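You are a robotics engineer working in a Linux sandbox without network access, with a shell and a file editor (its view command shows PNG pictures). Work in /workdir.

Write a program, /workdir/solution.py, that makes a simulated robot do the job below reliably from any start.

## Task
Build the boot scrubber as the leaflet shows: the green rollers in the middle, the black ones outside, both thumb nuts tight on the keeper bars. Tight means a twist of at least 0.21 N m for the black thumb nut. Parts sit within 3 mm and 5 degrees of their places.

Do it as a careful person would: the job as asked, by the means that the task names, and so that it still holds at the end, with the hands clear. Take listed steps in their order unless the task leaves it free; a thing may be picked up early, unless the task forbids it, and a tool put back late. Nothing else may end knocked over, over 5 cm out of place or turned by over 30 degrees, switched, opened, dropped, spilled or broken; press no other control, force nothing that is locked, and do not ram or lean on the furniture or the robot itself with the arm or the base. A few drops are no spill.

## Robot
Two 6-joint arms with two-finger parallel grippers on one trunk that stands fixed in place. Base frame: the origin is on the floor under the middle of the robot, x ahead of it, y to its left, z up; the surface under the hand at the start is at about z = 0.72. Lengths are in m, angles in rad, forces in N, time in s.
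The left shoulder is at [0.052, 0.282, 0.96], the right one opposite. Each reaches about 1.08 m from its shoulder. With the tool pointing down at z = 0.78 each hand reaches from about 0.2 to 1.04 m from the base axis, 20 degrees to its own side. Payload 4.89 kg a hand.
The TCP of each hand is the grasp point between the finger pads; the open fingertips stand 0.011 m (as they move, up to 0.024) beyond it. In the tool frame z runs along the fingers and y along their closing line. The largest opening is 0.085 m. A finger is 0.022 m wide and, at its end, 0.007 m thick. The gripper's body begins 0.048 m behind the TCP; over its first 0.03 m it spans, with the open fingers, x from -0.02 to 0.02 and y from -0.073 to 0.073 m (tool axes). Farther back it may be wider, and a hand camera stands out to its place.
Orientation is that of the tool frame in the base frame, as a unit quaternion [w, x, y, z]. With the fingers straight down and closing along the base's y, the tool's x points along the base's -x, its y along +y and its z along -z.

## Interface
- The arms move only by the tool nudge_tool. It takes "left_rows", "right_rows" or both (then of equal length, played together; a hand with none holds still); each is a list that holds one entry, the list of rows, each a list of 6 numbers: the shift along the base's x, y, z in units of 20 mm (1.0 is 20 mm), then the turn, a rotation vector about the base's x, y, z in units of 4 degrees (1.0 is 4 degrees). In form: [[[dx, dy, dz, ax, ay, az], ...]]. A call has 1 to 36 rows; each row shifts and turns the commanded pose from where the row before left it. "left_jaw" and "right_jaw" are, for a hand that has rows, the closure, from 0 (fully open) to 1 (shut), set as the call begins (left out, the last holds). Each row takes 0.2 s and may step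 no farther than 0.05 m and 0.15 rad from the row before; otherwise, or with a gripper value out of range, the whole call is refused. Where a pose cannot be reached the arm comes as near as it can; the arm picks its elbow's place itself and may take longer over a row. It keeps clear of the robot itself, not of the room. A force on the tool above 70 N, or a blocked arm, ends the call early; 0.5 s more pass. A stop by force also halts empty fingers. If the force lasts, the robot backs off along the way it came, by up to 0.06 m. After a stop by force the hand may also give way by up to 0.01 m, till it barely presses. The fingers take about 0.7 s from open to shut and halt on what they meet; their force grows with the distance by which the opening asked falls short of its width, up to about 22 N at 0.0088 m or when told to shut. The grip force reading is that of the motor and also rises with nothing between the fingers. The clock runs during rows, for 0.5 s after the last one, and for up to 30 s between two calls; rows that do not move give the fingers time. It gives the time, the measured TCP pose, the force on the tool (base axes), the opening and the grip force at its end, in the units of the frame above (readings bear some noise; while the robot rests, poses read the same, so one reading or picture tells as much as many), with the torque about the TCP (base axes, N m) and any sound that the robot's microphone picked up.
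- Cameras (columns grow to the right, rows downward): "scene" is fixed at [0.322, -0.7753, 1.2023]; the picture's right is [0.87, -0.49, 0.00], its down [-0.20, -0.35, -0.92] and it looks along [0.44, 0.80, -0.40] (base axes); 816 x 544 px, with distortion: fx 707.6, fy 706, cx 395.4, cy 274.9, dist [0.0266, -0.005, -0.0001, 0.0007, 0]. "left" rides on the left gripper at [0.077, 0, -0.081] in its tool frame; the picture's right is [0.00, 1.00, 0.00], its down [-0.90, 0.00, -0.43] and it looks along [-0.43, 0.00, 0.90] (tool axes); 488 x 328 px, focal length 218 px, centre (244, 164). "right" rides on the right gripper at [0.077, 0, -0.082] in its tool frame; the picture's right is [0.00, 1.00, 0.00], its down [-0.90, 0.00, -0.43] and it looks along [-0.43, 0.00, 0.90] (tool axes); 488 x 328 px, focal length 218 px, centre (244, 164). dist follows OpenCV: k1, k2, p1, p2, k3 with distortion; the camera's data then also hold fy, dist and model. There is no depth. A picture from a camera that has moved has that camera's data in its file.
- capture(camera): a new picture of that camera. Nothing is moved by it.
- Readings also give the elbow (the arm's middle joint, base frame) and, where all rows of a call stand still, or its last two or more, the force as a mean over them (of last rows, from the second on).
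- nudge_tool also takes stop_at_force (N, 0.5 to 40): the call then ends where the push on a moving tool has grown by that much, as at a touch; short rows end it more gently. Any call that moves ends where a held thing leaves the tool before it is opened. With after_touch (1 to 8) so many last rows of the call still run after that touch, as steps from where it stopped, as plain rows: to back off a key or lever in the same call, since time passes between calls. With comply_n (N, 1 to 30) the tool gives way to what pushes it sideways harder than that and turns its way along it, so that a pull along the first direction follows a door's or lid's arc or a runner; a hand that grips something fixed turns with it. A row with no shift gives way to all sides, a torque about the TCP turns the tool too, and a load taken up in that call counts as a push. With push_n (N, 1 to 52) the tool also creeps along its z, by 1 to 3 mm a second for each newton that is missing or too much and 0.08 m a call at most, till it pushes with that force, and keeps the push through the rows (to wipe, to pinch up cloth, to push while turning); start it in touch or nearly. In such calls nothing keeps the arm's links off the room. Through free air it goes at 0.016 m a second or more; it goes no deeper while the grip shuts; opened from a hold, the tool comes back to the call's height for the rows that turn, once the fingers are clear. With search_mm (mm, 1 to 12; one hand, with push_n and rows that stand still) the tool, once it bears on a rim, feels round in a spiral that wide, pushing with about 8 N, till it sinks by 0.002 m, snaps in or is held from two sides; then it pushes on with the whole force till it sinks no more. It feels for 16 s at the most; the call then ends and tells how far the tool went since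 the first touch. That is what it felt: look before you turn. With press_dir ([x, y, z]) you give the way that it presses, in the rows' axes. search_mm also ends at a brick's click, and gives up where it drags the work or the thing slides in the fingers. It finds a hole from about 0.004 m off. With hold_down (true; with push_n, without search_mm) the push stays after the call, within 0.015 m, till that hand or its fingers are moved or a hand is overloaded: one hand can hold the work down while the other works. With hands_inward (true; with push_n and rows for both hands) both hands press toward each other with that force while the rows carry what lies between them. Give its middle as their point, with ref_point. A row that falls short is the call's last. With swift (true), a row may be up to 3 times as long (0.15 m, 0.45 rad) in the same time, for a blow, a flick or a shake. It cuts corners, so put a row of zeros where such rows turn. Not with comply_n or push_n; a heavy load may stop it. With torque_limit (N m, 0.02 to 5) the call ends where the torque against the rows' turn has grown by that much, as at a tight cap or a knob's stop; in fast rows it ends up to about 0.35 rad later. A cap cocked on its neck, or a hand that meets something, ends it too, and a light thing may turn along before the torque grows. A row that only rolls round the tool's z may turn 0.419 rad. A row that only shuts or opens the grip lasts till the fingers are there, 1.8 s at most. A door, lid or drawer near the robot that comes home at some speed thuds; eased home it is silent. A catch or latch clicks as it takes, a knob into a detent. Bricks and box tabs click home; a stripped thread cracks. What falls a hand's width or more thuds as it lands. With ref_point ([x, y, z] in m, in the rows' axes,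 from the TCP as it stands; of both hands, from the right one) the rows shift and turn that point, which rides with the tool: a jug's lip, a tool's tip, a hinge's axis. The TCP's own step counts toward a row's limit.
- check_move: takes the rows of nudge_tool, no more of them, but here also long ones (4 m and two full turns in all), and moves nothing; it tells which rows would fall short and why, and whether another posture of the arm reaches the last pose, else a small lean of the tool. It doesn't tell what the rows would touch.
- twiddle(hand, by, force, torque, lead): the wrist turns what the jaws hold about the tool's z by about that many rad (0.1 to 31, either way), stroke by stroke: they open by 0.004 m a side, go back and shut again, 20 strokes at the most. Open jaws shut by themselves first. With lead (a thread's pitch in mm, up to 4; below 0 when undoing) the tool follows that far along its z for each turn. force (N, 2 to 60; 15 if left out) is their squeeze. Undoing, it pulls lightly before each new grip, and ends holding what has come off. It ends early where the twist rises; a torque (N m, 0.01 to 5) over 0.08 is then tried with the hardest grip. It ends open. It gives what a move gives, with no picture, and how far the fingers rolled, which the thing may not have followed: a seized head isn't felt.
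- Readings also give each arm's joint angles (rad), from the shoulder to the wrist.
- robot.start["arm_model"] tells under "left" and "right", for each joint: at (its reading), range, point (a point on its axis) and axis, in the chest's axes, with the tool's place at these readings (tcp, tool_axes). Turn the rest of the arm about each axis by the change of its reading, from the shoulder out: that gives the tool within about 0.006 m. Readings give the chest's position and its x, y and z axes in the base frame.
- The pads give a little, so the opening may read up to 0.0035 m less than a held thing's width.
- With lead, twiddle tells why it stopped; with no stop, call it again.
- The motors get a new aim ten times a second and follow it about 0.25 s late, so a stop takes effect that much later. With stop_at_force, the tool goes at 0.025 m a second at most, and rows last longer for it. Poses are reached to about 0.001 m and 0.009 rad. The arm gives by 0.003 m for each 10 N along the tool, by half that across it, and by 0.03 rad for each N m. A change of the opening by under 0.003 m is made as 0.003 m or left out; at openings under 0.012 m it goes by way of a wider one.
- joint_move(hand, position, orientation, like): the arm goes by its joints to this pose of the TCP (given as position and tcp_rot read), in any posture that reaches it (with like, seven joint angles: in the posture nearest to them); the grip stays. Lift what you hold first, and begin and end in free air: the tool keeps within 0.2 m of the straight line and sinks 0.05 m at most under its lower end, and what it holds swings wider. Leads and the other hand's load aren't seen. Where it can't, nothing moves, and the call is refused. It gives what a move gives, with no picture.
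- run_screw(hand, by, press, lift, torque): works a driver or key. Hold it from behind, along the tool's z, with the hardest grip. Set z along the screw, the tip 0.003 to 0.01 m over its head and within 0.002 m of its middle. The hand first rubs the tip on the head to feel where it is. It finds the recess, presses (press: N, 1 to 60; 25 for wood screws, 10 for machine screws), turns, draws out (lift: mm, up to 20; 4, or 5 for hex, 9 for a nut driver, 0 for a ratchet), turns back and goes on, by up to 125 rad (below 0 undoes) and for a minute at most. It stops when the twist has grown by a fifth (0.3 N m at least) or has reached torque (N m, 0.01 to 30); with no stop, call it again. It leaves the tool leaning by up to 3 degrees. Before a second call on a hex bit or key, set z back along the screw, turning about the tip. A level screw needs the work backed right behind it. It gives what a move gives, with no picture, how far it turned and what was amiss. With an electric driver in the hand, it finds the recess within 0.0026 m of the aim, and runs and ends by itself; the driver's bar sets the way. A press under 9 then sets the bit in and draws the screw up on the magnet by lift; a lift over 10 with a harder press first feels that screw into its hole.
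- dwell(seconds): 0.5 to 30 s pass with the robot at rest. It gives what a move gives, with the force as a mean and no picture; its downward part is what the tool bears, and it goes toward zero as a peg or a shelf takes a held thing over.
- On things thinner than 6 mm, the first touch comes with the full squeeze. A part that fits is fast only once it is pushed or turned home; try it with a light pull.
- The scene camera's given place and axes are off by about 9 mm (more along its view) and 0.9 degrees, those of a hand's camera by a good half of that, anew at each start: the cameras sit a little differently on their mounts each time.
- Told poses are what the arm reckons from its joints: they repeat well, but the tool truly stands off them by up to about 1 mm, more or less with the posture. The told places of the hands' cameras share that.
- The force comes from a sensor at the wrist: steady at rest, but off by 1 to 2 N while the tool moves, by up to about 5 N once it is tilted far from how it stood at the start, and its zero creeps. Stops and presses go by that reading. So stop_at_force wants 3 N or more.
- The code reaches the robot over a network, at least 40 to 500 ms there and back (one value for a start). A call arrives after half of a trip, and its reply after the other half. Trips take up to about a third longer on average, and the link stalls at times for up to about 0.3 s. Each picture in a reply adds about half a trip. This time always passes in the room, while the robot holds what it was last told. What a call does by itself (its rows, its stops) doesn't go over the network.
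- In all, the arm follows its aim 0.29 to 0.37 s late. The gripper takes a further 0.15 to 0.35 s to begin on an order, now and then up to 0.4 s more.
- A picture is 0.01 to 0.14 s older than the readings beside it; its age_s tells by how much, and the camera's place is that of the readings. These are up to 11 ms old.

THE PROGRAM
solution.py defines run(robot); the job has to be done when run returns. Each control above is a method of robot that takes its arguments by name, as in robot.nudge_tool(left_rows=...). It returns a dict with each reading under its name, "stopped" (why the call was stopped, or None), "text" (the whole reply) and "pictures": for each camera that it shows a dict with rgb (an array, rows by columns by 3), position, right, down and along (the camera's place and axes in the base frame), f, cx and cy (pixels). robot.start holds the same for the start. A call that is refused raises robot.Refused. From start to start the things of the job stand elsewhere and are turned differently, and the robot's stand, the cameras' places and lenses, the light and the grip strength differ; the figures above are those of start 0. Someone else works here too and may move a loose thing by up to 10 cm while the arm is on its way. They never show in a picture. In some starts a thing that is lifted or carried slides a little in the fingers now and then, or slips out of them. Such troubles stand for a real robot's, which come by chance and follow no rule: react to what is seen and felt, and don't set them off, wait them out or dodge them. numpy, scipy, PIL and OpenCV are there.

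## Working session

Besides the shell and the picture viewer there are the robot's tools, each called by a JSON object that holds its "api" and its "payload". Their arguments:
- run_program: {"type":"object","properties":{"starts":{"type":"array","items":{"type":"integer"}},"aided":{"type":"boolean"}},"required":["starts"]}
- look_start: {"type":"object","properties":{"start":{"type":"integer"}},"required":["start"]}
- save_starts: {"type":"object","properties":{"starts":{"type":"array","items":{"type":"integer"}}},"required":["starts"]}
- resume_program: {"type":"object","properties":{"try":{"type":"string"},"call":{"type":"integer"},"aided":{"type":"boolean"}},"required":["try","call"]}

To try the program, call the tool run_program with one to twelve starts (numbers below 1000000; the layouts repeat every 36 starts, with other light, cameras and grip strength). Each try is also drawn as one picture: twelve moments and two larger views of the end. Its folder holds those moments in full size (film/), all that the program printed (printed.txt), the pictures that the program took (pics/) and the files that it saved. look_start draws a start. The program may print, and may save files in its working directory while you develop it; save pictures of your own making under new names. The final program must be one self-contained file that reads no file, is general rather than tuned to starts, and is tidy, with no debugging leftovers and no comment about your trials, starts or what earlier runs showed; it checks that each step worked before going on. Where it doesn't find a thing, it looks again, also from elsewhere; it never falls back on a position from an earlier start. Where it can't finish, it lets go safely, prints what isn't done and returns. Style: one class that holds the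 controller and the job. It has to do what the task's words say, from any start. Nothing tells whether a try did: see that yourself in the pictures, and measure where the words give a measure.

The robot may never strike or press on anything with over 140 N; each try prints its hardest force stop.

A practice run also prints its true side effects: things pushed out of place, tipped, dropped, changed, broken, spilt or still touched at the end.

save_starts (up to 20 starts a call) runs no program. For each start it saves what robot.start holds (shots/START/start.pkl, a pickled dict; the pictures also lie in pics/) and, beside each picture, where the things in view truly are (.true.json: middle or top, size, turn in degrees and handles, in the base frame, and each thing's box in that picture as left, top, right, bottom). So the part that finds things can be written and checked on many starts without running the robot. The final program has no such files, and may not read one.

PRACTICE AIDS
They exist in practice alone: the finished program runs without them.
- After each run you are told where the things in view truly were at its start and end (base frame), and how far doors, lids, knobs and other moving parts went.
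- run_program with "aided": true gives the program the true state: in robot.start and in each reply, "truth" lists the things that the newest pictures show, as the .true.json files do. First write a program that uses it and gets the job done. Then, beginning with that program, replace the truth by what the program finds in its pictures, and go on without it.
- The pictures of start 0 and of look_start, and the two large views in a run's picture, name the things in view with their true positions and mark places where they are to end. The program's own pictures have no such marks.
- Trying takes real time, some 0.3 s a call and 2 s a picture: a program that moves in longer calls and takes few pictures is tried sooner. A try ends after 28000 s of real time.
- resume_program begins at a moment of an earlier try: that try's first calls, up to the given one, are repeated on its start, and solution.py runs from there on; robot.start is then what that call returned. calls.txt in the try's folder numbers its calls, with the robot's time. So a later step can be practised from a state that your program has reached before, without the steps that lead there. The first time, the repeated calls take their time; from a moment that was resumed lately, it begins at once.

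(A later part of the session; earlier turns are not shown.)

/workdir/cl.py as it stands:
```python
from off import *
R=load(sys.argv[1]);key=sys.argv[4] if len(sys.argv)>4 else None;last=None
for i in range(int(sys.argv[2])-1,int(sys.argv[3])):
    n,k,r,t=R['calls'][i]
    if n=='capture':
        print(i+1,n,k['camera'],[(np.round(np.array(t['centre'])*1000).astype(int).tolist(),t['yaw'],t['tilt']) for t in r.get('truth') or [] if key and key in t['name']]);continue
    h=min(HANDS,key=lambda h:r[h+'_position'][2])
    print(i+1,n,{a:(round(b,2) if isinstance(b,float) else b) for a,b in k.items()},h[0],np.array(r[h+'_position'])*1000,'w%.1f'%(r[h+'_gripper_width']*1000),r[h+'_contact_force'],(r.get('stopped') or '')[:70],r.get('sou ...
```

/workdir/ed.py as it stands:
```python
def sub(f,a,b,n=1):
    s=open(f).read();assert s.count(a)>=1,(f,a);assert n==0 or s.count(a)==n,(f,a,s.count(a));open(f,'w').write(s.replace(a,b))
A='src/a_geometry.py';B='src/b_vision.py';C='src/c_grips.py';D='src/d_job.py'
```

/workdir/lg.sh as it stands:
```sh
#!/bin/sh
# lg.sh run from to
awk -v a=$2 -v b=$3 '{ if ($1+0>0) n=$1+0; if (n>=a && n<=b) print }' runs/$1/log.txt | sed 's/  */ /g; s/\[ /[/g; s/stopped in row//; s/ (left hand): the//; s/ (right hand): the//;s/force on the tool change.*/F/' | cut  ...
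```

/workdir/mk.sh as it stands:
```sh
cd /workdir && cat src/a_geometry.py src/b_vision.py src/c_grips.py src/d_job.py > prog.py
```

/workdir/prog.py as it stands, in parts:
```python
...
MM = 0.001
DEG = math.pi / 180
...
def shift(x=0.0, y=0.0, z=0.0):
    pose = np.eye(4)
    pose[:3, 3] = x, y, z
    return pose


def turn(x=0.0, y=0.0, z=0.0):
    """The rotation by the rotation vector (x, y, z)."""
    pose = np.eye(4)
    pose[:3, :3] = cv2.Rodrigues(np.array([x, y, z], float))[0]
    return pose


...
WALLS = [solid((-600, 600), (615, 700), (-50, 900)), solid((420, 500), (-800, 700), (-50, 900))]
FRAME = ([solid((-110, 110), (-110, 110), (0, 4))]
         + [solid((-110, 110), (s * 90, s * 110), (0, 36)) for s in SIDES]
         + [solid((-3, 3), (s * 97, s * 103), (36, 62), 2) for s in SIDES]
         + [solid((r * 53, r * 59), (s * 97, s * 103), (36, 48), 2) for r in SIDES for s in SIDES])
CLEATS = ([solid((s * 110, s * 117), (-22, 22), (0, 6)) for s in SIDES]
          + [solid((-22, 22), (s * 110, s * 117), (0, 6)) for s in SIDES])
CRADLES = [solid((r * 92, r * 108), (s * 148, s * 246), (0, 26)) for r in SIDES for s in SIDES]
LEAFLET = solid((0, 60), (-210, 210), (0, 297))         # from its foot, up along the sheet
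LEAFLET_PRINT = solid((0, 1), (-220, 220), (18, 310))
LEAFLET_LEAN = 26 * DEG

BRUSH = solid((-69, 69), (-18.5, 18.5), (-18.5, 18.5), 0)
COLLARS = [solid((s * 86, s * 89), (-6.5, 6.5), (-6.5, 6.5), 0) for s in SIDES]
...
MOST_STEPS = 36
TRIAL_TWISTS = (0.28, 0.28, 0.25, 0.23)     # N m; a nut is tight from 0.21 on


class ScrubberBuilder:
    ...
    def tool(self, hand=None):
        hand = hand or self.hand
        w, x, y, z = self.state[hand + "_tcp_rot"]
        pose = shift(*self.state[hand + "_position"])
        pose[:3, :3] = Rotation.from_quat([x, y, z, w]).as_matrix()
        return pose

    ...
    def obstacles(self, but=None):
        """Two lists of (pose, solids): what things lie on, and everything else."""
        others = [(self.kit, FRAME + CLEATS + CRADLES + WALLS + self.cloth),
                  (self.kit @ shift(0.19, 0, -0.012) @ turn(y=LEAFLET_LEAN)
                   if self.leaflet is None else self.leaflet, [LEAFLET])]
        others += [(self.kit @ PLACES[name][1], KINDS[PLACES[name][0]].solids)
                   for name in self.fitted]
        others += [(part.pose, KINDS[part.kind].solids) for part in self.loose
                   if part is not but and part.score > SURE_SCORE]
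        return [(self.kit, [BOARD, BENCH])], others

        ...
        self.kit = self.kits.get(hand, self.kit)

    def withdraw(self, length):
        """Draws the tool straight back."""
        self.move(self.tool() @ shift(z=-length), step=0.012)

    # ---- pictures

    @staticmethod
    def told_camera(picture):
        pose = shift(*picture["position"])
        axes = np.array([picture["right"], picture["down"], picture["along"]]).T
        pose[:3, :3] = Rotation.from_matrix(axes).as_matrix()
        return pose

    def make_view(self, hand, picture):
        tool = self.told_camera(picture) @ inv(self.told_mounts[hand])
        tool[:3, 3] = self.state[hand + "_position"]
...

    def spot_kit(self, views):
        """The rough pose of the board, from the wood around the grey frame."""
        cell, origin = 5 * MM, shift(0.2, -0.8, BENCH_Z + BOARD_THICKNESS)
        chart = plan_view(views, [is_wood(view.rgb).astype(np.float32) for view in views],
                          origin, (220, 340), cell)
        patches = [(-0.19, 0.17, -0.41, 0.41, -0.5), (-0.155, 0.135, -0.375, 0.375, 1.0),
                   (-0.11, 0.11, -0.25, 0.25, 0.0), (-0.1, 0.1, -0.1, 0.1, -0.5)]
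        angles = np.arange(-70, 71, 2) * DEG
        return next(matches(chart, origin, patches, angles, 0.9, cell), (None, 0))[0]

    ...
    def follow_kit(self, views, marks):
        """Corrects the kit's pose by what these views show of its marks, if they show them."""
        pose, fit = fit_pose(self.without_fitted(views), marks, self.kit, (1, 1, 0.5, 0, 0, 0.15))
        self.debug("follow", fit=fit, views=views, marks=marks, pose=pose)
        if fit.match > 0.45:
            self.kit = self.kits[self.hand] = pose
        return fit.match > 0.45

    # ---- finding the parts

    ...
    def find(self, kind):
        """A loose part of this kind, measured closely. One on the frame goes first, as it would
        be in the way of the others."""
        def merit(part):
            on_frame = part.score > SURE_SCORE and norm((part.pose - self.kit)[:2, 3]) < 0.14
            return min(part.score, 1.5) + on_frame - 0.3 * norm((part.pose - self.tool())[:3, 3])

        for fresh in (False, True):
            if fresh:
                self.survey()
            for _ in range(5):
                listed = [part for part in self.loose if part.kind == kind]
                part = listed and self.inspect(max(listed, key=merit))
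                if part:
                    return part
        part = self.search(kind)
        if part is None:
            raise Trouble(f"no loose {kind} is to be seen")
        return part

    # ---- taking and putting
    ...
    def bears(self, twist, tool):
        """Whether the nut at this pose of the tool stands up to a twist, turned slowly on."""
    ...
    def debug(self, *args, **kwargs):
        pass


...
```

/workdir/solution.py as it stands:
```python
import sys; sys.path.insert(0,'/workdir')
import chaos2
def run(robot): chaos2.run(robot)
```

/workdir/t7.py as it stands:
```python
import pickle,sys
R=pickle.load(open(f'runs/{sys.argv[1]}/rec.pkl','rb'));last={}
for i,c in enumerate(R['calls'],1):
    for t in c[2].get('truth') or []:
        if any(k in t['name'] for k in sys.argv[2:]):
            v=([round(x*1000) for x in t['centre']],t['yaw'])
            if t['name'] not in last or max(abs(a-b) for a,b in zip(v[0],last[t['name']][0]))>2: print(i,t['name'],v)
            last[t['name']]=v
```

```bash
cd /workdir && grep "twiddle\|bears" runs/033_start51/log.txt | sed 's/  */ /g' | cut -c1-200; sh lg.sh 033_start40 560 720 170 | grep -v "sits\|leaflet"; python3 t7.py 033_start40 frame
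```

```text
488 t1125 r twiddle right thumb nut h1.9 F[0.5, -0.7, -0.4] T[0.13, 0.08, 0.0] w41.7 g0.1 rolled 18.151
489 t1190 r twiddle right thumb nut h0.8 F[0.3, -0.5, -0.9] T[0.09, 0.04, -0.02] w41.7 g0.1 rolled 15.708
490 t1214 r twiddle right thumb nut h0.9 F[0.2, -1.0, -0.7] T[0.17, 0.03, -0.02] w41.7 g0.1 the twist at the wrist rose to the torque asked for rolled 0.628
493 t1224 r bears 0.28 h0.8 F[0.4, 0.3, 0.5] T[-0.03, 0.16, 0.01] w27.2 g37.8 
497 t1236 r bears 0.28 h1.0 F[0.0, -1.1, -0.3] T[0.17, -0.01, 0.0] w28.1 g38.0 
501 t1247 r bears 0.25 h1.0 F[0.0, -1.6, -0.5] T[0.24, 0.0, 0.02] w27.5 g37.8 
505 t1255 r bears 0.23 h0.8 F[-0.5, -1.3, -0.3] T[0.15, 0.13, -0.09] w27.2 g37.5 stopped in row 11 (right hand): the torque grew by the amoun
871 t2274 l twiddle left thumb nut h3.6 F[-0.2, -0.1, -0.3] T[0.01, -0.05, 0.01] w41.7 g0.0 rolled 18.151
872 t2340 l twiddle left thumb nut h2.4 F[-0.2, -0.3, 0.4] T[0.06, -0.06, 0.0] w41.7 g0.1 rolled 15.708
873 t2376 l twiddle left thumb nut h2.8 F[0.3, -0.3, 0.0] T[0.06, 0.03, 0.0] w42.0 g0.1 the twist at the wrist rose to the torque asked for rolled 3.962
876 t2381 l bears 0.28 h0.6 F[0.3, -0.2, -0.2] T[0.32, -0.16, -0.2] w27.2 g38.0 stopped in row 3 (left hand): the torque grew by the amount 
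560 DROP carry thumb nut [33.8 -126.8 102.4]
560 >> Trying again: chaos.
569 t1240 r follow m0.85 n378 d[-2.3 0.4 -0. ][0. 0. 0.2] err[-0.7 1. -1. ] 0.36
582 t1260 l survey th[76 -131 5]s1.24; th[-50 130 55]s0.77
592 t1300 r inspect thumb nut m0.90 n147 d[0. -0. 0.][0. -0. 0.] share 0.91 err[-0.6 0.2 0.7] tilt 179/180
595 t1311 r pre thumb nut m0.98 n34 d[0.2 0.6 0. ][0. -0. 0.] share 0.93 err[-0.3 -0.4 0.6] tilt 179/180
 plan 54.0 grip[-12.5 0. -20.2] pitch53 take c19.2 w33 lean53 put c34.8 w37 lean37 None
597 >> Trying again: the fingers met something on their way to the thumb nut.
607 t1342 r follow m0.87 n372 d[0.1 -0.3 -0.1][0. 0. 0.1] err[-0.6 0.7 -1. ] 0.50
620 t1362 l survey th[76 -131 5]s1.22; th[-50 130 55]s0.69
630 t1402 r inspect thumb nut m0.89 n146 d[0. 0. 0.][0. 0. 0.] share 0.89 err[-0.4 0. 0.3] tilt 179/180
633 t1414 r pre thumb nut m0.99 n34 d[0.3 0.7 0. ][0. -0. 0.] share 0.93 err[-0.1 -0.7 0.3] tilt 179/180
 plan 65.6 grip[-12.5 0. -20.2] pitch53 take c30.9 w33 lean53 put c34.8 w37 lean37 None
635 >> Trying again: the fingers met something on their way to the thumb nut.
645 t1444 r follow m0.86 n353 d[-0.1 -0. 0.2][0. 0. 0.] err[-0.7 0.7 -0.9] 0.53
658 t1464 l survey th[76 -131 6]s1.23; th[-50 132 55]s0.77
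668 t1505 r inspect thumb nut m0.89 n145 d[0. 0. 0.][0. -0.1 0. ] share 0.90 err[-0.4 0.1 0.5] tilt 179/180
671 t1516 r pre thumb nut m0.98 n34 d[0.5 0.7 0. ][0. -0. 0.] share 0.93 err[0.1 -0.6 0.5] tilt 179/180
 plan 77.6 grip[-12.5 0. -20.2] pitch53 take c42.8 w33 lean53 put c34.8 w37 lean37 None
673 >> Trying again: the fingers met something on their way to the thumb nut.
683 t1547 r follow m0.86 n359 d[0.2 0.3 -0.1][0. 0. -0.1] err[-0.5 1. -0.9] 0.47
696 t1568 l survey th[76 -131 4]s1.23; th[-50 130 55]s0.69
706 t1608 r inspect thumb nut m0.89 n147 d[0. -0. 0.][0.1 0.1 0. ] share 0.91 err[-0.4 0. 0.6] tilt 178/180
711 t1628 r pre thumb nut m0.96 n34 d[0. 0.1 -0. ][-0. -0. 0.] share 0.95 err[-0.3 -0.1 0.6] tilt 178/180
 plan 81.5 grip[-0. 0. -20.4] pitch0 take c0.3 w44 lean2 put c80.2 w37 lean0 None
719 >> A thumb nut was laid handier.
1 boot scrubber frame ([723, -60, 763], -90.0)
```

```bash
cd /workdir && sh lg.sh 033_start40 490 570 170 | grep -v "sits\|leaflet"; python3 cl.py 033_start40 552 562; grep twiddle runs/0[23]*/log.txt | grep -o "rolled.*" | sort | uniq -c | sort -rn | head -20
```

```text
497 >> A thumb nut was laid handier.
506 t1093 l inspect thumb nut m0.95 n140 d[-0. 0. 0.][-1.4 -1.1 0. ] share 0.91 err[-0.1 0.2 0.3] tilt 2/0
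509 t1100 l pre thumb nut m0.98 n42 d[-0.2 -0.1 -0.1][-0. 0. 0.] share 0.92 err[-0.2 0.1 0.2] tilt 2/0
 plan 0.7 grip[0. 0. 17.9] pitch0 take c0.0 w44 lean2 put c0.7 w37 lean0 left thumb nut
516 t1120 l held thumb nut m0.93 n39 d[-0.1 -0.1 0.6][0. -0.2 0. ] err[0.1 -1. -0.2] tilt 0/3 other 0.93 [-0.3 -0.1 0.8] -0 start err[0.2 -1. -0.8] tilt 0/3
516 t1120 l follow m0.23 n17 d[-0.6 -0.3 -0. ][0. 0. 0.] err[0.8 -0.6 0.2] -0.17
519 DROP hover thumb nut [11.4 109.5 101.1]
519 >> Trying again: chaos.
528 t1145 l follow m0.82 n473 d[-2.2 0.8 -1.2][0. 0. 0.4] err[-0.8 0.5 -1. ] 0.18
541 t1166 r survey th[32 -124 8]s1.11; th[38 132 30]s0.84; th[-52 130 55]s0.73
550 t1194 r inspect thumb nut m0.77 n148 d[-0. 0. -0.][-0.6 -0.9 0. ] share 0.85 err[-0.5 0.4 1. ] tilt 5/3
553 t1205 r pre thumb nut m0.90 n35 d[0.2 -0.4 0.1][0. -0. -0.] share 0.93 err[-0.3 -0. 1.1] tilt 5/3
 plan 0.9 grip[0. 0. 17.9] pitch0 take c0.8 w44 lean5 put c0.1 w37 lean0 right thumb nut
560 DROP carry thumb nut [33.8 -126.8 102.4]
560 >> Trying again: chaos.
569 t1240 r follow m0.85 n378 d[-2.3 0.4 -0. ][0. 0. 0.2] err[-0.7 1. -1. ] 0.36
552 dwell {'seconds': 0.5} r [ 760.8 -187.1  816.9] w43.5 [-0.1, -0.4, 0.1]  
553 capture right []
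554 nudge_tool {'stop_at_force': 9} r [ 759.  -187.9  801.5] w43.5 [0.6, -0.6, 0.0]  
555 nudge_tool {'stop_at_force': 6} r [ 755.4 -185.7  761.8] w43.5 [-0.6, -0.6, 0.9]  
556 nudge_tool {'right_jaw': 1.0} r [ 755.4 -185.6  761.9] w27.5 [-0.7, -0.9, 0.5]  
557 nudge_tool {'stop_at_force': 15} r [ 754.9 -185.5  806.4] w27.5 [0.0, -0.4, -0.8]  
558 nudge_tool {'stop_at_force': 9} r [ 755.1 -185.5  833.4] w27.5 [-0.4, -0.5, 0.0]  
559 nudge_tool {'right_jaw': 0.54} r [ 756.8 -186.1  833.4] w39.7 [-0.4, 0.9, -0.2]  
560 nudge_tool {'right_jaw': 0.54} r [ 756.7 -186.1  833.5] w39.7 [-0.6, 0.3, 0.0]  
561 nudge_tool {'stop_at_force': 9, 'right_jaw': 0.0} r [716.6 -57.8 913. ] w84.7 [-0.6, -0.6, 0.2]  
562 dwell {'seconds': 0.5} r [716.7 -58.  913. ] w84.7 [-0.7, -0.7, 0.2]  
     90 rolled 15.708
     55 rolled 18.151
     29 rolled 18.5
     16 rolled 3.962
     13 rolled 3.979
      8 rolled 3.944
      7 rolled 3.997
      6 rolled 3.56
      6 rolled 3.508
      6 rolled 18.675
      5 rolled 3.927
      4 rolled 4.014
      4 rolled 3.526
      4 rolled 3.491
      3 rolled 3.543
      3 rolled 3.473
      2 rolled 4.154
      2 rolled 4.084
      2 rolled 3.91
      1 rolled 4.067
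```

```bash
cd /workdir && python3 cl.py 033_start40 440 506 "green brush" | awk '{ if ($2=="capture") { if ($0 ~ /\(/) print } else print }' | grep -v dwell | cut -c1-150 | tail -42; sh lg.sh 033_start40 470 497 170 | grep -v "sits\|leaflet"
```

```text
451 capture right [([694, -61, 763], -90.0, 0), ([751, -60, 763], 90.0, 0)]
452 nudge_tool {'right_jaw': 0.54} r [ 741.9 -174.   833.2] w39.1 [0.1, -0.1, 0.3]  
453 nudge_tool {'right_jaw': 0.54} r [ 741.9 -174.   833.3] w39.1 [-0.1, 0.1, 0.5]  
454 nudge_tool {'stop_at_force': 9, 'right_jaw': 0.0} r [718.2 -58.1 912.7] w85.3 [0.1, -0.6, 0.0]  
456 capture right [([694, -61, 763], -90.0, 0), ([751, -60, 763], 90.0, 0)]
457 nudge_tool {'right_jaw': 0.0} r [736.7 -50.  922.2] w85.3 [0.0, -0.1, -0.5]  
459 capture right [([694, -61, 763], -90.0, 0), ([751, -60, 763], 90.0, 0)]
460 nudge_tool {'right_jaw': 0.0} r [739.  -69.7 922.1] w85.3 [-1.2, -0.2, -0.4]  
462 capture right [([694, -61, 763], -90.0, 0), ([751, -60, 763], 90.0, 0)]
463 nudge_tool {'right_jaw': 0.0} l [ 450.1  309.5 1029.5] w85.3 [0.1, -0.2, -0.4]  
465 capture right [([694, -61, 763], -90.0, 0), ([751, -60, 763], 90.0, 0)]
466 nudge_tool {'right_jaw': 0.0} r [ 839.6 -226.7 1001.9] w85.3 [-0.6, 0.4, 0.5]  
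468 capture right [([694, -61, 763], -90.0, 0), ([751, -60, 763], 90.0, 0)]
469 nudge_tool {'right_jaw': 0.0} r [ 450.9 -310.6 1029.4] w85.3 [0.6, -0.8, 0.7]  
470 nudge_tool {'left_jaw': 0.0} r [ 451.2 -310.3 1029.7] w85.3 [0.3, -0.3, 0.6]  
472 capture left [([694, -61, 763], -90.0, 0), ([751, -60, 763], 90.0, 0)]
473 nudge_tool {'left_jaw': 0.0} l [ 837.9  110.4 1015.4] w85.3 [0.2, -0.8, 0.5]  
475 capture left [([694, -61, 763], -90.0, 0), ([751, -60, 763], 90.0, 0)]
476 nudge_tool {'stop_at_force': 9, 'left_jaw': 0.0} l [850.5 287.7 817.8] w85.3 [0.8, -0.7, 0.1]  
478 capture left [([694, -61, 763], -90.0, 0), ([751, -60, 763], 90.0, 0)]
479 nudge_tool {'stop_at_force': 9, 'left_jaw': 0.0} l [853.4 224.8 797.9] w85.3 [1.1, 0.6, 0.8]  
481 capture left [([694, -61, 763], -90.0, 0), ([751, -60, 763], 90.0, 0)]
482 nudge_tool {'stop_at_force': 9, 'left_jaw': 0.0} l [852.4 313.7 804. ] w85.3 [1.2, -0.4, 0.2]  
484 capture left [([694, -61, 763], -90.0, 0), ([751, -60, 763], 90.0, 0)]
485 nudge_tool {'stop_at_force': 9, 'left_jaw': 0.48} l [852.3 313.5 892.6] w44.4 [1.2, -0.1, -0.3]  
486 nudge_tool {'left_jaw': 0.48} l [849.6 310.7 892.6] w44.4 [0.7, -0.4, -0.2]  
487 nudge_tool {'stop_at_force': 9, 'left_jaw': 0.48} l [849.4 311.2 804.4] w44.4 [1.0, -0.2, 0.6]  
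489 capture left [([694, -61, 763], -90.0, 0), ([751, -60, 763], 90.0, 0)]
490 nudge_tool {'stop_at_force': 9} l [847.  314.4 790.7] w44.4 [0.7, -0.3, 0.1]  
491 nudge_tool {'stop_at_force': 6} l [843.7 322.5 751.6] w44.4 [1.8, 0.1, -0.1]  
492 nudge_tool {'left_jaw': 1.0} l [847.7 321.3 752.6] w28.1 [11.3, -3.0, -0.1]  
493 nudge_tool {'stop_at_force': 15} l [843.7 322.7 797.1] w28.1 [1.1, -0.2, -0.3]  
494 nudge_tool {'stop_at_force': 9} l [742.4 269.6 795.8] w28.1 [1.2, 1.0, -0.2]  
495 nudge_tool {'stop_at_force': 4} l [742.4 269.6 760.7] w28.1 [1.1, 0.5, 1.0] stopped in row 14 (left hand): the force on the tool changed by as muc
496 nudge_tool {'left_jaw': 0.57} l [742.4 269.7 760.6] w36.8 [0.6, 0.4, 0.5]  
497 nudge_tool {} l [711.7 270.2 806.8] w36.8 [1.2, 0.8, -0.3]  
498 nudge_tool {'stop_at_force': 9, 'left_jaw': 0.0} l [778.9 270.6 836.6] w85.3 [-0.2, 0.1, 0.0]  
500 capture left [([692, -60, 763], -90.0, 0), ([748, -60, 763], 90.0, 0)]
501 nudge_tool {'stop_at_force': 9, 'left_jaw': 0.0} l [765.4 299.4 835.8] w85.3 [0.8, 0.2, -0.3]  
503 capture left [([692, -60, 763], -90.0, 0), ([748, -60, 763], 90.0, 0)]
504 nudge_tool {'stop_at_force': 9, 'left_jaw': 0.0} l [768.8 240.4 835. ] w85.3 [0.7, 0.7, 0.2]  
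506 capture left [([692, -60, 763], -90.0, 0), ([748, -60, 763], 90.0, 0)]
475 t1006 l survey th[115 386 -2]s1.28; th[34 -124 8]s1.11; th[-48 132 55]s0.77
484 t1032 l inspect thumb nut m0.66 n133 d[-0. 0.1 0. ][-1. -0.4 0. ] share 0.97 err[-0.3 0.1 -0.3] tilt 36/39
489 t1053 l pre thumb nut m0.61 n33 d[-0.4 0.2 -0.1][0. 0. -0.] share 0.89 err[-0.7 -0.1 -0.1] tilt 36/39
 plan 11.6 grip[-14.4 0. 14.4] pitch45 take c4.5 w44 lean13 put c6.0 w37 lean33 None
497 >> A thumb nut was laid handier.
```

```bash
cd /workdir && python3 - <<'E'
from ed import *
sub(D,'''TRIAL_TWISTS = (0.28, 0.28, 0.25, 0.23)     # N m; a nut is tight from 0.21 on
''','''TRIAL_TWISTS = (0.28,) * 6 + (0.25, 0.23)   # N m, for each round; a nut is tight from 0.21 on
''')
sub(D,'''        for _ in range(5):
            self.state = self.robot.twiddle(hand=self.hand, by=20, force=15, lead=1.0, torque=0.24)
            self.debug("twiddle", name, height=self.tool()[2, 3] - tool[2, 3])
            if self.state["stopped"] or self.state["fingers rolled"] < 12:
                twist = next((t for t in TRIAL_TWISTS if self.bears(t, tool)), None)
                if twist:
                    self.twists[name] = twist
                    self.withdraw(0.055)
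                    return
''','''        for twist in TRIAL_TWISTS:
            self.state = self.robot.twiddle(hand=self.hand, by=20, force=15, lead=1.0, torque=0.24)
            self.debug("twiddle", name, height=self.tool()[2, 3] - tool[2, 3])
            ended_early = self.state["stopped"] or self.state["fingers rolled"] < 12
            if ended_early and self.bears(twist, tool):
                self.twists[name] = twist
                self.withdraw(0.055)
                return
''')
sub(D,'''        """Corrects the kit's pose by what these views show of its marks, if they show them."""
''','''        """Corrects the kit's pose by what these views show of its marks, if they show them.
        A large change means that the board has slid, which holds for both hands."""
''')
sub(D,'''        if fit.match > 0.45:
            self.kit = self.kits[self.hand] = pose
''','''        if fit.match > 0.45:
            if norm(fit.change[:2]) > 1.5 * MM:
                self.kits = {h: pose @ inv(self.kit) @ kit for h, kit in self.kits.items()}
            self.kit = self.kits[self.hand] = pose
''')
sub(D,'''        others = [(self.kit, FRAME + CLEATS + CRADLES + WALLS + self.cloth),
                  (self.kit @ shift(0.19, 0, -0.012) @ turn(y=LEAFLET_LEAN)
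                   if self.leaflet is None else self.leaflet, [LEAFLET])]
''','''        leaflet = self.kit @ LEAFLET_KEEP_OUT if self.leaflet is None else self.leaflet
        others = [(self.kit, FRAME + CLEATS + CRADLES + WALLS + self.cloth), (leaflet, [LEAFLET])]
''')
sub(A,'''LEAFLET_LEAN = 26 * DEG
''','''LEAFLET_LEAN = 26 * DEG
LEAFLET_KEEP_OUT = shift(0.19, 0, -0.012) @ turn(y=LEAFLET_LEAN)    # until the leaflet is seen
''')
E
sh mk.sh
cat > strip.py <<'E'
import ast,re
src=open('prog.py').read();lines=src.split('\n');drop=set()
for node in ast.walk(ast.parse(src)):
    if isinstance(node,ast.Expr) and isinstance(node.value,ast.Call) and isinstance(node.value.func,ast.Attribute) and node.value.func.attr=='debug':
        drop|=set(range(node.lineno-1,node.end_lineno))
    if isinstance(node,ast.FunctionDef) and node.name=='debug':
        drop|=set(range(node.lineno-2,node.end_lineno))
out='\n'.join(l for i,l in enumerate(lines) if i not in drop)
assert 'debug' not in out
compile(out,'solution.py','exec');open('final.py','w').write(out)
print(len(out.split('\n')),'lines; long:',[i+1 for i,l in enumerate(out.split('\n')) if len(l)>100])
tree=ast.parse(out)
names=[n.id for n in ast.walk(tree) if isinstance(n,ast.Name) and isinstance(n.ctx,ast.Load)]+[n.attr for n in ast.walk(tree) if isinstance(n,ast.Attribute) and isinstance(n.ctx,ast.Load)]
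for n in ast.walk(tree):
    if isinstance(n,ast.FunctionDef):
        if n.name not in names and n.name not in('run','__init__'): print('unused def',n.name)
        st={m.id for m in ast.walk(n) if isinstance(m,ast.Name) and isinstance(m.ctx,ast.Store)}|{a.arg for a in n.args.args};ld={m.id for m in ast.walk(n) if isinstance(m,ast.Name) and isinstance(m.ctx,ast.Load)}
        if st-ld-{'_'}: print('unused in',n.name,st-ld-{'_'})
for n in tree.body:
    if isinstance(n,ast.Assign):
        for t in n.targets:
            if t.id not in names: print('unused const',t.id)
E
python3 strip.py; python3 -m pyflakes final.py 2>&1 | head
```

```text
1594 lines; long: []
unused in spot_kit {'self'}
python3.13: No module named pyflakes
```

```bash
cd /workdir && python3 - <<'E'
from ed import *
sub(D,'''    def spot_kit(self, views):''','''    @staticmethod
    def spot_kit(views):''')
E
sh mk.sh && python3 strip.py && cp final.py solution.py && cp -r src src_bak4 && grep -n "open(\|import \|truth" solution.py
```

```text
1595 lines; long: []
7:import functools
8:import itertools
9:import math
10:from collections import namedtuple
11:from types import SimpleNamespace
13:import cv2
14:import numpy as np
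15:from numpy.linalg import inv, norm
16:from scipy.spatial.transform import Rotation
```

{"api": "run_program", "payload": {"starts": [72,73,74,75,76,77,78,79,80,81,82,83]}}

```text
start 72: the program ran to its end; ended at 1012 s after 380 calls; force stops 0; side effects: none; picture: runs/034_start72/film.png
truly, at the start (base frame, m): black brush roller middle [0.773, 0.106, 0.754], turned 0.0 degrees; green brush roller middle [0.773, 0.168, 0.754], turned 0.0 degrees; green brush roller middle [0.773, -0.226, 0.754], turned 0.0 degrees; black brush roller middle [0.773, -0.288, 0.754], turned 0.0 degrees; yellow keeper bar middle [0.682, 0.239, 0.738], turned 103.0 degrees; yellow keeper bar middle [0.773, -0.35, 0.738], turned -90.0 degrees; black thumb nut middle [0.867, 0.309, 0.74], turned 6.0 degrees; black thumb nut middle [0.856, -0.397, 0.74], turned 46.0 degrees; boot scrubber frame middle [0.773, -0.06, 0.763], turned -90.0 degrees; boot scrubber kit board middle [0.763, -0.06, 0.739], turned -90.0 degrees; blue work t-shirt middle [0.855, 0.452, 0.774], its own corners (two of the hem, then the upper outer ends) [[0.894, 0.531, 0.722], [0.853, 0.487, 0.721], [0.801, 0.536, 0.746], [0.837, 0.53, 0.721]], the middle of its top edge [0.847, 0.436, 0.813], 10% lying open
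truly, at the end (base frame, m): black brush roller middle [0.857, -0.061, 0.763], turned 90.0 degrees; green brush roller middle [0.745, -0.06, 0.763], turned 90.0 degrees; green brush roller middle [0.801, -0.061, 0.763], turned 90.0 degrees; black brush roller middle [0.688, -0.06, 0.763], turned 90.0 degrees; yellow keeper bar middle [0.773, 0.039, 0.774], turned 90.0 degrees; yellow keeper bar middle [0.772, -0.16, 0.774], turned -90.0 degrees; black thumb nut middle [0.773, 0.04, 0.788], turned -81.0 degrees; black thumb nut middle [0.773, -0.16, 0.788], turned 47.0 degrees
Built; both thumb nuts bore 0.28 N m.

start 73: the program ran to its end; ended at 1075 s after 380 calls; force stops 0; side effects: none; picture: runs/034_start73/film.png
truly, at the start (base frame, m): black brush roller middle [0.723, 0.106, 0.754], turned 0.0 degrees; green brush roller middle [0.723, 0.168, 0.754], turned 0.0 degrees; green brush roller middle [0.876, -0.146, 0.738], turned 90.0 degrees; black brush roller middle [0.723, -0.288, 0.754], turned 0.0 degrees; yellow keeper bar middle [0.752, 0.289, 0.738], turned -91.0 degrees; yellow keeper bar middle [0.723, -0.35, 0.738], turned -90.0 degrees; black thumb nut middle [0.881, 0.224, 0.728], turned 22.0 degrees; black thumb nut middle [0.819, -0.409, 0.74], turned -5.0 degrees; boot scrubber frame middle [0.723, -0.06, 0.763], turned -90.0 degrees; boot scrubber kit board middle [0.713, -0.06, 0.739], turned -90.0 degrees
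truly, at the end (base frame, m): black brush roller middle [0.807, -0.061, 0.763], turned 90.0 degrees; green brush roller middle [0.695, -0.061, 0.763], turned 90.0 degrees; green brush roller middle [0.751, -0.061, 0.763], turned 90.0 degrees; black brush roller middle [0.639, -0.06, 0.763], turned 90.0 degrees; yellow keeper bar middle [0.723, 0.04, 0.774], turned -90.0 degrees; yellow keeper bar middle [0.723, -0.16, 0.774], turned -90.0 degrees; black thumb nut middle [0.723, 0.04, 0.788], turned -18.0 degrees; black thumb nut middle [0.723, -0.16, 0.788], turned 3.0 degrees
Built; both thumb nuts bore 0.28 N m.

start 74: the program ran to its end; ended at 1370 s after 488 calls; force stops 0; side effects: none; picture: runs/034_start74/film.png
truly, at the start (base frame, m): black brush roller middle [0.873, 0.156, 0.754], turned 0.0 degrees; green brush roller middle [1.035, 0.073, 0.738], turned -89.0 degrees; green brush roller middle [0.873, -0.176, 0.754], turned 0.0 degrees; black brush roller middle [0.873, -0.238, 0.754], turned 0.0 degrees; yellow keeper bar middle [0.79, 0.303, 0.738], turned -76.0 degrees; yellow keeper bar middle [0.873, -0.3, 0.738], turned -90.0 degrees; black thumb nut middle [0.938, 0.364, 0.74], turned 180.0 degrees; black thumb nut middle [0.908, -0.381, 0.74], turned -88.0 degrees
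truly, at the end (base frame, m): black brush roller middle [0.788, -0.01, 0.763], turned -90.0 degrees; green brush roller middle [0.845, -0.01, 0.763], turned -90.0 degrees; green brush roller middle [0.901, -0.011, 0.763], turned 90.0 degrees; black brush roller middle [0.957, -0.011, 0.763], turned 90.0 degrees; yellow keeper bar middle [0.873, 0.09, 0.774], turned -90.0 degrees; yellow keeper bar middle [0.873, -0.111, 0.774], turned -90.0 degrees; black thumb nut middle [0.873, 0.089, 0.788], turned 47.0 degrees; black thumb nut middle [0.873, -0.111, 0.788], turned -101.0 degrees
A green roller was laid handier.
Trying again: the keeper bar slipped out of the fingers.
Trying again: the keeper bar slipped out of the fingers.
Built; both thumb nuts bore 0.28 N m.

start 75: the program ran to its end; ended at 1070 s after 396 calls; force stops 0; side effects: none; picture: runs/034_start75/film.png
truly, at the start (base frame, m): black brush roller middle [0.823, 0.106, 0.754], turned 0.0 degrees; green brush roller middle [0.823, 0.168, 0.754], turned 0.0 degrees; green brush roller middle [0.823, -0.226, 0.754], turned 0.0 degrees; black brush roller middle [0.823, -0.288, 0.754], turned 0.0 degrees; yellow keeper bar middle [0.823, 0.23, 0.738], turned -90.0 degrees; yellow keeper bar middle [0.823, -0.35, 0.738], turned -90.0 degrees; black thumb nut middle [0.821, 0.297, 0.74], turned -39.0 degrees; black thumb nut middle [0.812, -0.465, 0.728], turned -69.0 degrees; blue work t-shirt middle [0.905, 0.452, 0.774], its own corners (two of the hem, then the upper outer ends) [[0.944, 0.531, 0.722], [0.903, 0.487, 0.721], [0.851, 0.536, 0.746], [0.887, 0.53, 0.721]], the middle of its top edge [0.897, 0.436, 0.813], 10% lying open; boot scrubber frame middle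 [0.823, -0.06, 0.763], turned -90.0 degrees; boot scrubber kit board middle [0.813, -0.06, 0.739], turned -90.0 degrees
truly, at the end (base frame, m): black brush roller middle [0.907, -0.061, 0.763], turned 90.0 degrees; green brush roller middle [0.794, -0.06, 0.763], turned -90.0 degrees; green brush roller middle [0.851, -0.061, 0.763], turned 90.0 degrees; black brush roller middle [0.739, -0.061, 0.763], turned 90.0 degrees; yellow keeper bar middle [0.822, 0.04, 0.774], turned -90.0 degrees; yellow keeper bar middle [0.822, -0.161, 0.774], turned -90.0 degrees; black thumb nut middle [0.823, 0.04, 0.788], turned -79.0 degrees; black thumb nut middle [0.823, -0.16, 0.788], turned -19.0 degrees
Built; both thumb nuts bore 0.28 N m.

start 76: the program ran to its end; ended at 1326 s after 452 calls; force stops 0; side effects: none; picture: runs/034_start76/film.png
truly, at the start (base frame, m): black brush roller middle [0.723, 0.106, 0.754], turned 0.0 degrees; green brush roller middle [0.723, 0.168, 0.754], turned 0.0 degrees; green brush roller middle [0.723, -0.226, 0.754], turned 0.0 degrees; black brush roller middle [0.723, -0.288, 0.754], turned 0.0 degrees; yellow keeper bar middle [0.682, 0.271, 0.738], turned 103.0 degrees; yellow keeper bar middle [0.723, -0.35, 0.738], turned -90.0 degrees; black thumb nut middle [0.842, 0.326, 0.73], turned -100.0 degrees; black thumb nut middle [0.823, -0.458, 0.728], turned -154.0 degrees; blue work t-shirt middle [0.805, 0.452, 0.774], its own corners (two of the hem, then the upper outer ends) [[0.844, 0.531, 0.722], [0.803, 0.488, 0.721], [0.751, 0.536, 0.746], [0.787, 0.53, 0.721]], the middle of its top edge [0.797, 0.436, 0.813], 10% lying open; boot scrubber frame middle [0.723, -0.06, 0.763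], turned -90.0 degrees; boot scrubber kit board middle [0.713, -0.06, 0.739], turned -90.0 degrees
truly, at the end (base frame, m): black brush roller middle [0.805, -0.06, 0.763], turned 90.0 degrees; green brush roller middle [0.692, -0.06, 0.763], turned 90.0 degrees; green brush roller middle [0.749, -0.06, 0.763], turned 90.0 degrees; black brush roller middle [0.637, -0.06, 0.763], turned 90.0 degrees; yellow keeper bar middle [0.72, 0.04, 0.774], turned 90.0 degrees; yellow keeper bar middle [0.721, -0.161, 0.774], turned -90.0 degrees; black thumb nut middle [0.72, 0.04, 0.788], turned 158.0 degrees; black thumb nut middle [0.721, -0.16, 0.788], turned -83.0 degrees
Trying again: the thumb nut slipped out of the fingers.
A thumb nut was laid handier.
Built; both thumb nuts bore 0.28 N m.

start 77: the program ran to its end; ended at 1032 s after 384 calls; force stops 0; side effects: none; picture: runs/034_start77/film.png
truly, at the start (base frame, m): black brush roller middle [0.723, 0.106, 0.754], turned 0.0 degrees; green brush roller middle [0.723, 0.168, 0.754], turned 0.0 degrees; green brush roller middle [0.723, -0.226, 0.754], turned 0.0 degrees; black brush roller middle [0.723, -0.288, 0.754], turned 0.0 degrees; yellow keeper bar middle [0.723, 0.23, 0.738], turned -90.0 degrees; yellow keeper bar middle [0.723, -0.35, 0.738], turned -90.0 degrees; black thumb nut middle [0.684, 0.307, 0.74], turned -122.0 degrees; black thumb nut middle [0.824, -0.42, 0.74], turned 90.0 degrees; blue work t-shirt middle [0.805, 0.452, 0.774], its own corners (two of the hem, then the upper outer ends) [[0.844, 0.531, 0.722], [0.803, 0.488, 0.721], [0.751, 0.536, 0.746], [0.787, 0.53, 0.721]], the middle of its top edge [0.797, 0.436, 0.813], 10% lying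 open; boot scrubber frame middle [0.723, -0.06, 0.763], turned -90.0 degrees; boot scrubber kit board middle [0.713, -0.06, 0.739], turned -90.0 degrees
truly, at the end (base frame, m): black brush roller middle [0.806, -0.06, 0.763], turned 90.0 degrees; green brush roller middle [0.695, -0.061, 0.763], turned 90.0 degrees; green brush roller middle [0.751, -0.061, 0.763], turned 90.0 degrees; black brush roller middle [0.639, -0.06, 0.763], turned 90.0 degrees; yellow keeper bar middle [0.722, 0.04, 0.774], turned -90.0 degrees; yellow keeper bar middle [0.723, -0.161, 0.774], turned -90.0 degrees; black thumb nut middle [0.723, 0.04, 0.788], turned -165.0 degrees; black thumb nut middle [0.723, -0.16, 0.788], turned 96.0 degrees
Built; both thumb nuts bore 0.28 N m.

start 78: the program ran to its end; ended at 1051 s after 380 calls; force stops 0; side effects: none; picture: runs/034_start78/film.png
truly, at the start (base frame, m): black brush roller middle [0.773, 0.106, 0.754], turned 0.0 degrees; green brush roller middle [0.773, 0.168, 0.754], turned 0.0 degrees; green brush roller middle [0.773, -0.226, 0.754], turned 0.0 degrees; black brush roller middle [0.773, -0.288, 0.754], turned 0.0 degrees; yellow keeper bar middle [0.773, 0.23, 0.738], turned -90.0 degrees; yellow keeper bar middle [0.75, -0.349, 0.738], turned -86.0 degrees; black thumb nut middle [0.691, 0.272, 0.74], turned 128.0 degrees; black thumb nut middle [0.813, -0.456, 0.728], turned -7.0 degrees; blue work t-shirt middle [0.855, 0.452, 0.774], its own corners (two of the hem, then the upper outer ends) [[0.894, 0.531, 0.722], [0.853, 0.487, 0.721], [0.801, 0.536, 0.746], [0.837, 0.53, 0.721]], the middle of its top edge [0.847, 0.436, 0.813], 10% lying open; boot scrubber frame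 middle [0.773, -0.06, 0.763], turned -90.0 degrees; boot scrubber kit board middle [0.763, -0.06, 0.739], turned -90.0 degrees
truly, at the end (base frame, m): black brush roller middle [0.857, -0.061, 0.763], turned 90.0 degrees; green brush roller middle [0.745, -0.06, 0.763], turned -90.0 degrees; green brush roller middle [0.801, -0.06, 0.763], turned 90.0 degrees; black brush roller middle [0.689, -0.06, 0.763], turned 90.0 degrees; yellow keeper bar middle [0.774, 0.039, 0.774], turned -90.0 degrees; yellow keeper bar middle [0.773, -0.161, 0.774], turned -90.0 degrees; black thumb nut middle [0.773, 0.04, 0.788], turned 80.0 degrees; black thumb nut middle [0.773, -0.16, 0.788], turned 58.0 degrees
Built; both thumb nuts bore 0.28 N m.

start 79: the program ran to its end; ended at 1119 s after 380 calls; force stops 0; side effects: none; picture: runs/034_start79/film.png
truly, at the start (base frame, m): black brush roller middle [0.723, 0.156, 0.754], turned 0.0 degrees; green brush roller middle [0.723, 0.218, 0.754], turned 0.0 degrees; green brush roller middle [0.878, -0.47, 0.739], turned 7.0 degrees; black brush roller middle [0.723, -0.238, 0.754], turned 0.0 degrees; yellow keeper bar middle [0.723, 0.28, 0.738], turned -90.0 degrees; yellow keeper bar middle [0.734, -0.288, 0.738], turned 89.0 degrees; black thumb nut middle [0.857, 0.325, 0.74], turned 44.0 degrees; black thumb nut middle [0.724, -0.421, 0.728], turned -48.0 degrees; blue work t-shirt middle [0.805, 0.502, 0.774], its own corners (two of the hem, then the upper outer ends) [[0.844, 0.581, 0.722], [0.803, 0.538, 0.721], [0.751, 0.586, 0.746], [0.787, 0.58, 0.721]], the middle of its top edge [0.797, 0.486, 0.813], 10% lying open; boot scrubber frame middle [0.723, -0.01, 0.763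], turned -90.0 degrees; boot scrubber kit board middle [0.713, -0.01, 0.739], turned -90.0 degrees
truly, at the end (base frame, m): black brush roller middle [0.807, -0.011, 0.763], turned 90.0 degrees; green brush roller middle [0.695, -0.011, 0.763], turned 90.0 degrees; green brush roller middle [0.751, -0.011, 0.763], turned 90.0 degrees; black brush roller middle [0.639, -0.01, 0.763], turned 90.0 degrees; yellow keeper bar middle [0.723, 0.089, 0.774], turned -90.0 degrees; yellow keeper bar middle [0.723, -0.111, 0.774], turned 90.0 degrees; black thumb nut middle [0.723, 0.09, 0.788], turned 5.0 degrees; black thumb nut middle [0.723, -0.11, 0.788], turned -28.0 degrees
Built; both thumb nuts bore 0.28 N m.

start 80: the program ran to its end; ended at 1110 s after 381 calls; force stops 0; side effects: none; picture: runs/034_start80/film.png
truly, at the start (base frame, m): black brush roller middle [0.773, 0.106, 0.754], turned 0.0 degrees; green brush roller middle [0.773, 0.168, 0.754], turned 0.0 degrees; green brush roller middle [0.773, -0.226, 0.754], turned 0.0 degrees; black brush roller middle [0.773, -0.288, 0.754], turned 0.0 degrees; yellow keeper bar middle [0.831, 0.219, 0.738], turned 94.0 degrees; yellow keeper bar middle [0.773, -0.35, 0.738], turned -90.0 degrees; black thumb nut middle [0.922, 0.11, 0.728], turned 26.0 degrees; black thumb nut middle [0.801, -0.426, 0.74], turned -25.0 degrees; blue work t-shirt middle [0.855, 0.452, 0.774], its own corners (two of the hem, then the upper outer ends) [[0.894, 0.531, 0.722], [0.853, 0.487, 0.721], [0.801, 0.536, 0.746], [0.837, 0.53, 0.721]], the middle of its top edge [0.847, 0.436, 0.813], 10% lying open; boot scrubber frame middle [0.773, -0.06, 0.763], turned -90.0 degrees; boot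 scrubber kit board middle [0.763, -0.06, 0.739], turned -90.0 degrees
truly, at the end (base frame, m): black brush roller middle [0.858, -0.061, 0.763], turned 90.0 degrees; green brush roller middle [0.745, -0.06, 0.763], turned -90.0 degrees; green brush roller middle [0.801, -0.06, 0.763], turned 90.0 degrees; black brush roller middle [0.689, -0.061, 0.763], turned 90.0 degrees; yellow keeper bar middle [0.773, 0.04, 0.774], turned 90.0 degrees; yellow keeper bar middle [0.773, -0.161, 0.774], turned -90.0 degrees; black thumb nut middle [0.773, 0.04, 0.788], turned -19.0 degrees; black thumb nut middle [0.773, -0.16, 0.788], turned -20.0 degrees
Built; both thumb nuts bore 0.28 N m.

start 81: the program ran to its end; ended at 1064 s after 410 calls; force stops 0; side effects: none; picture: runs/034_start81/film.png
truly, at the start (base frame, m): black brush roller middle [0.773, 0.106, 0.754], turned 0.0 degrees; green brush roller middle [0.773, 0.168, 0.754], turned 0.0 degrees; green brush roller middle [0.773, -0.226, 0.754], turned 0.0 degrees; black brush roller middle [0.773, -0.288, 0.754], turned 0.0 degrees; yellow keeper bar middle [0.695, 0.268, 0.738], turned 60.0 degrees; yellow keeper bar middle [0.773, -0.35, 0.738], turned -90.0 degrees; black thumb nut middle [0.923, 0.066, 0.728], turned -76.0 degrees; black thumb nut middle [0.811, -0.407, 0.74], turned 154.0 degrees; boot scrubber frame middle [0.773, -0.06, 0.763], turned -90.0 degrees; boot scrubber kit board middle [0.763, -0.06, 0.739], turned -90.0 degrees; blue work t-shirt middle [0.855, 0.452, 0.774], its own corners (two of the hem, then the upper outer ends) [[0.894, 0.531, 0.722], [0.853, 0.487, 0.721], [0.801, 0.536, 0.746], [0.837, 0.53, 0.721]], the middle of its top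 edge [0.847, 0.436, 0.813], 10% lying open
truly, at the end (base frame, m): black brush roller middle [0.857, -0.06, 0.763], turned 90.0 degrees; green brush roller middle [0.745, -0.06, 0.763], turned -90.0 degrees; green brush roller middle [0.801, -0.06, 0.763], turned 90.0 degrees; black brush roller middle [0.689, -0.061, 0.763], turned 90.0 degrees; yellow keeper bar middle [0.772, 0.04, 0.774], turned 90.0 degrees; yellow keeper bar middle [0.773, -0.16, 0.774], turned -90.0 degrees; black thumb nut middle [0.773, 0.04, 0.788], turned -120.0 degrees; black thumb nut middle [0.773, -0.16, 0.788], turned 157.0 degrees
Built; both thumb nuts bore 0.28 N m.

start 82: the program ran to its end; ended at 1281 s after 479 calls; force stops 0; side effects: none; picture: runs/034_start82/film.png
truly, at the start (base frame, m): black brush roller middle [0.723, 0.156, 0.754], turned 0.0 degrees; green brush roller middle [0.723, 0.218, 0.754], turned 0.0 degrees; green brush roller middle [0.723, -0.176, 0.754], turned 0.0 degrees; black brush roller middle [0.723, -0.238, 0.754], turned 0.0 degrees; yellow keeper bar middle [0.656, 0.277, 0.738], turned 92.0 degrees; yellow keeper bar middle [0.723, -0.3, 0.738], turned -90.0 degrees; black thumb nut middle [0.804, 0.354, 0.74], turned -88.0 degrees; black thumb nut middle [0.729, -0.419, 0.728], turned 14.0 degrees; boot scrubber frame middle [0.723, -0.01, 0.763], turned -90.0 degrees; boot scrubber kit board middle [0.713, -0.01, 0.739], turned -90.0 degrees; blue work t-shirt middle [0.805, 0.502, 0.774], its own corners (two of the hem, then the upper outer ends) [[0.844, 0.581, 0.722], [0.803, 0.538, 0.721], [0.751, 0.586, 0.746], [0.787, 0.58, 0.721]], the middle of its top edge [0.797, 0.486, 0.813],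 10% lying open
truly, at the end (base frame, m): black brush roller middle [0.807, -0.011, 0.763], turned 90.0 degrees; green brush roller middle [0.695, -0.011, 0.763], turned 90.0 degrees; green brush roller middle [0.751, -0.011, 0.763], turned 90.0 degrees; black brush roller middle [0.638, -0.01, 0.763], turned 90.0 degrees; yellow keeper bar middle [0.722, 0.09, 0.774], turned 90.0 degrees; yellow keeper bar middle [0.722, -0.111, 0.774], turned -90.0 degrees; black thumb nut middle [0.723, 0.09, 0.788], turned -180.0 degrees; black thumb nut middle [0.723, -0.11, 0.788], turned 16.0 degrees
Trying again: the keeper bar no longer lies where it was.
Trying again: the thumb nut slipped out of the fingers.
Built; both thumb nuts bore 0.28 N m.

start 83: the program ran to its end; ended at 1041 s after 402 calls; force stops 0; side effects: none; picture: runs/034_start83/film.png
truly, at the start (base frame, m): black brush roller middle [0.823, 0.156, 0.754], turned 0.0 degrees; green brush roller middle [0.823, 0.218, 0.754], turned 0.0 degrees; green brush roller middle [0.823, -0.176, 0.754], turned 0.0 degrees; black brush roller middle [0.823, -0.238, 0.754], turned 0.0 degrees; yellow keeper bar middle [0.935, 0.265, 0.738], turned -91.0 degrees; yellow keeper bar middle [0.823, -0.3, 0.738], turned -90.0 degrees; black thumb nut middle [0.869, 0.361, 0.74], turned 25.0 degrees; black thumb nut middle [0.852, -0.344, 0.74], turned 48.0 degrees; boot scrubber frame middle [0.823, -0.01, 0.763], turned -90.0 degrees; boot scrubber kit board middle [0.813, -0.01, 0.739], turned -90.0 degrees; blue work t-shirt middle [0.905, 0.502, 0.774], its own corners (two of the hem, then the upper outer ends) [[0.944, 0.581, 0.722], [0.903, 0.537, 0.721], [0.851, 0.586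, 0.746], [0.887, 0.58, 0.721]], the middle of its top edge [0.897, 0.486, 0.813], 10% lying open
truly, at the end (base frame, m): black brush roller middle [0.907, -0.011, 0.763], turned 90.0 degrees; green brush roller middle [0.795, -0.009, 0.763], turned -90.0 degrees; green brush roller middle [0.851, -0.011, 0.763], turned 90.0 degrees; black brush roller middle [0.739, -0.011, 0.763], turned 90.0 degrees; yellow keeper bar middle [0.823, 0.09, 0.774], turned -90.0 degrees; yellow keeper bar middle [0.822, -0.111, 0.774], turned -90.0 degrees; black thumb nut middle [0.823, 0.09, 0.788], turned -71.0 degrees; black thumb nut middle [0.823, -0.11, 0.788], turned 41.0 degrees
Built; both thumb nuts bore 0.28 N m.
```

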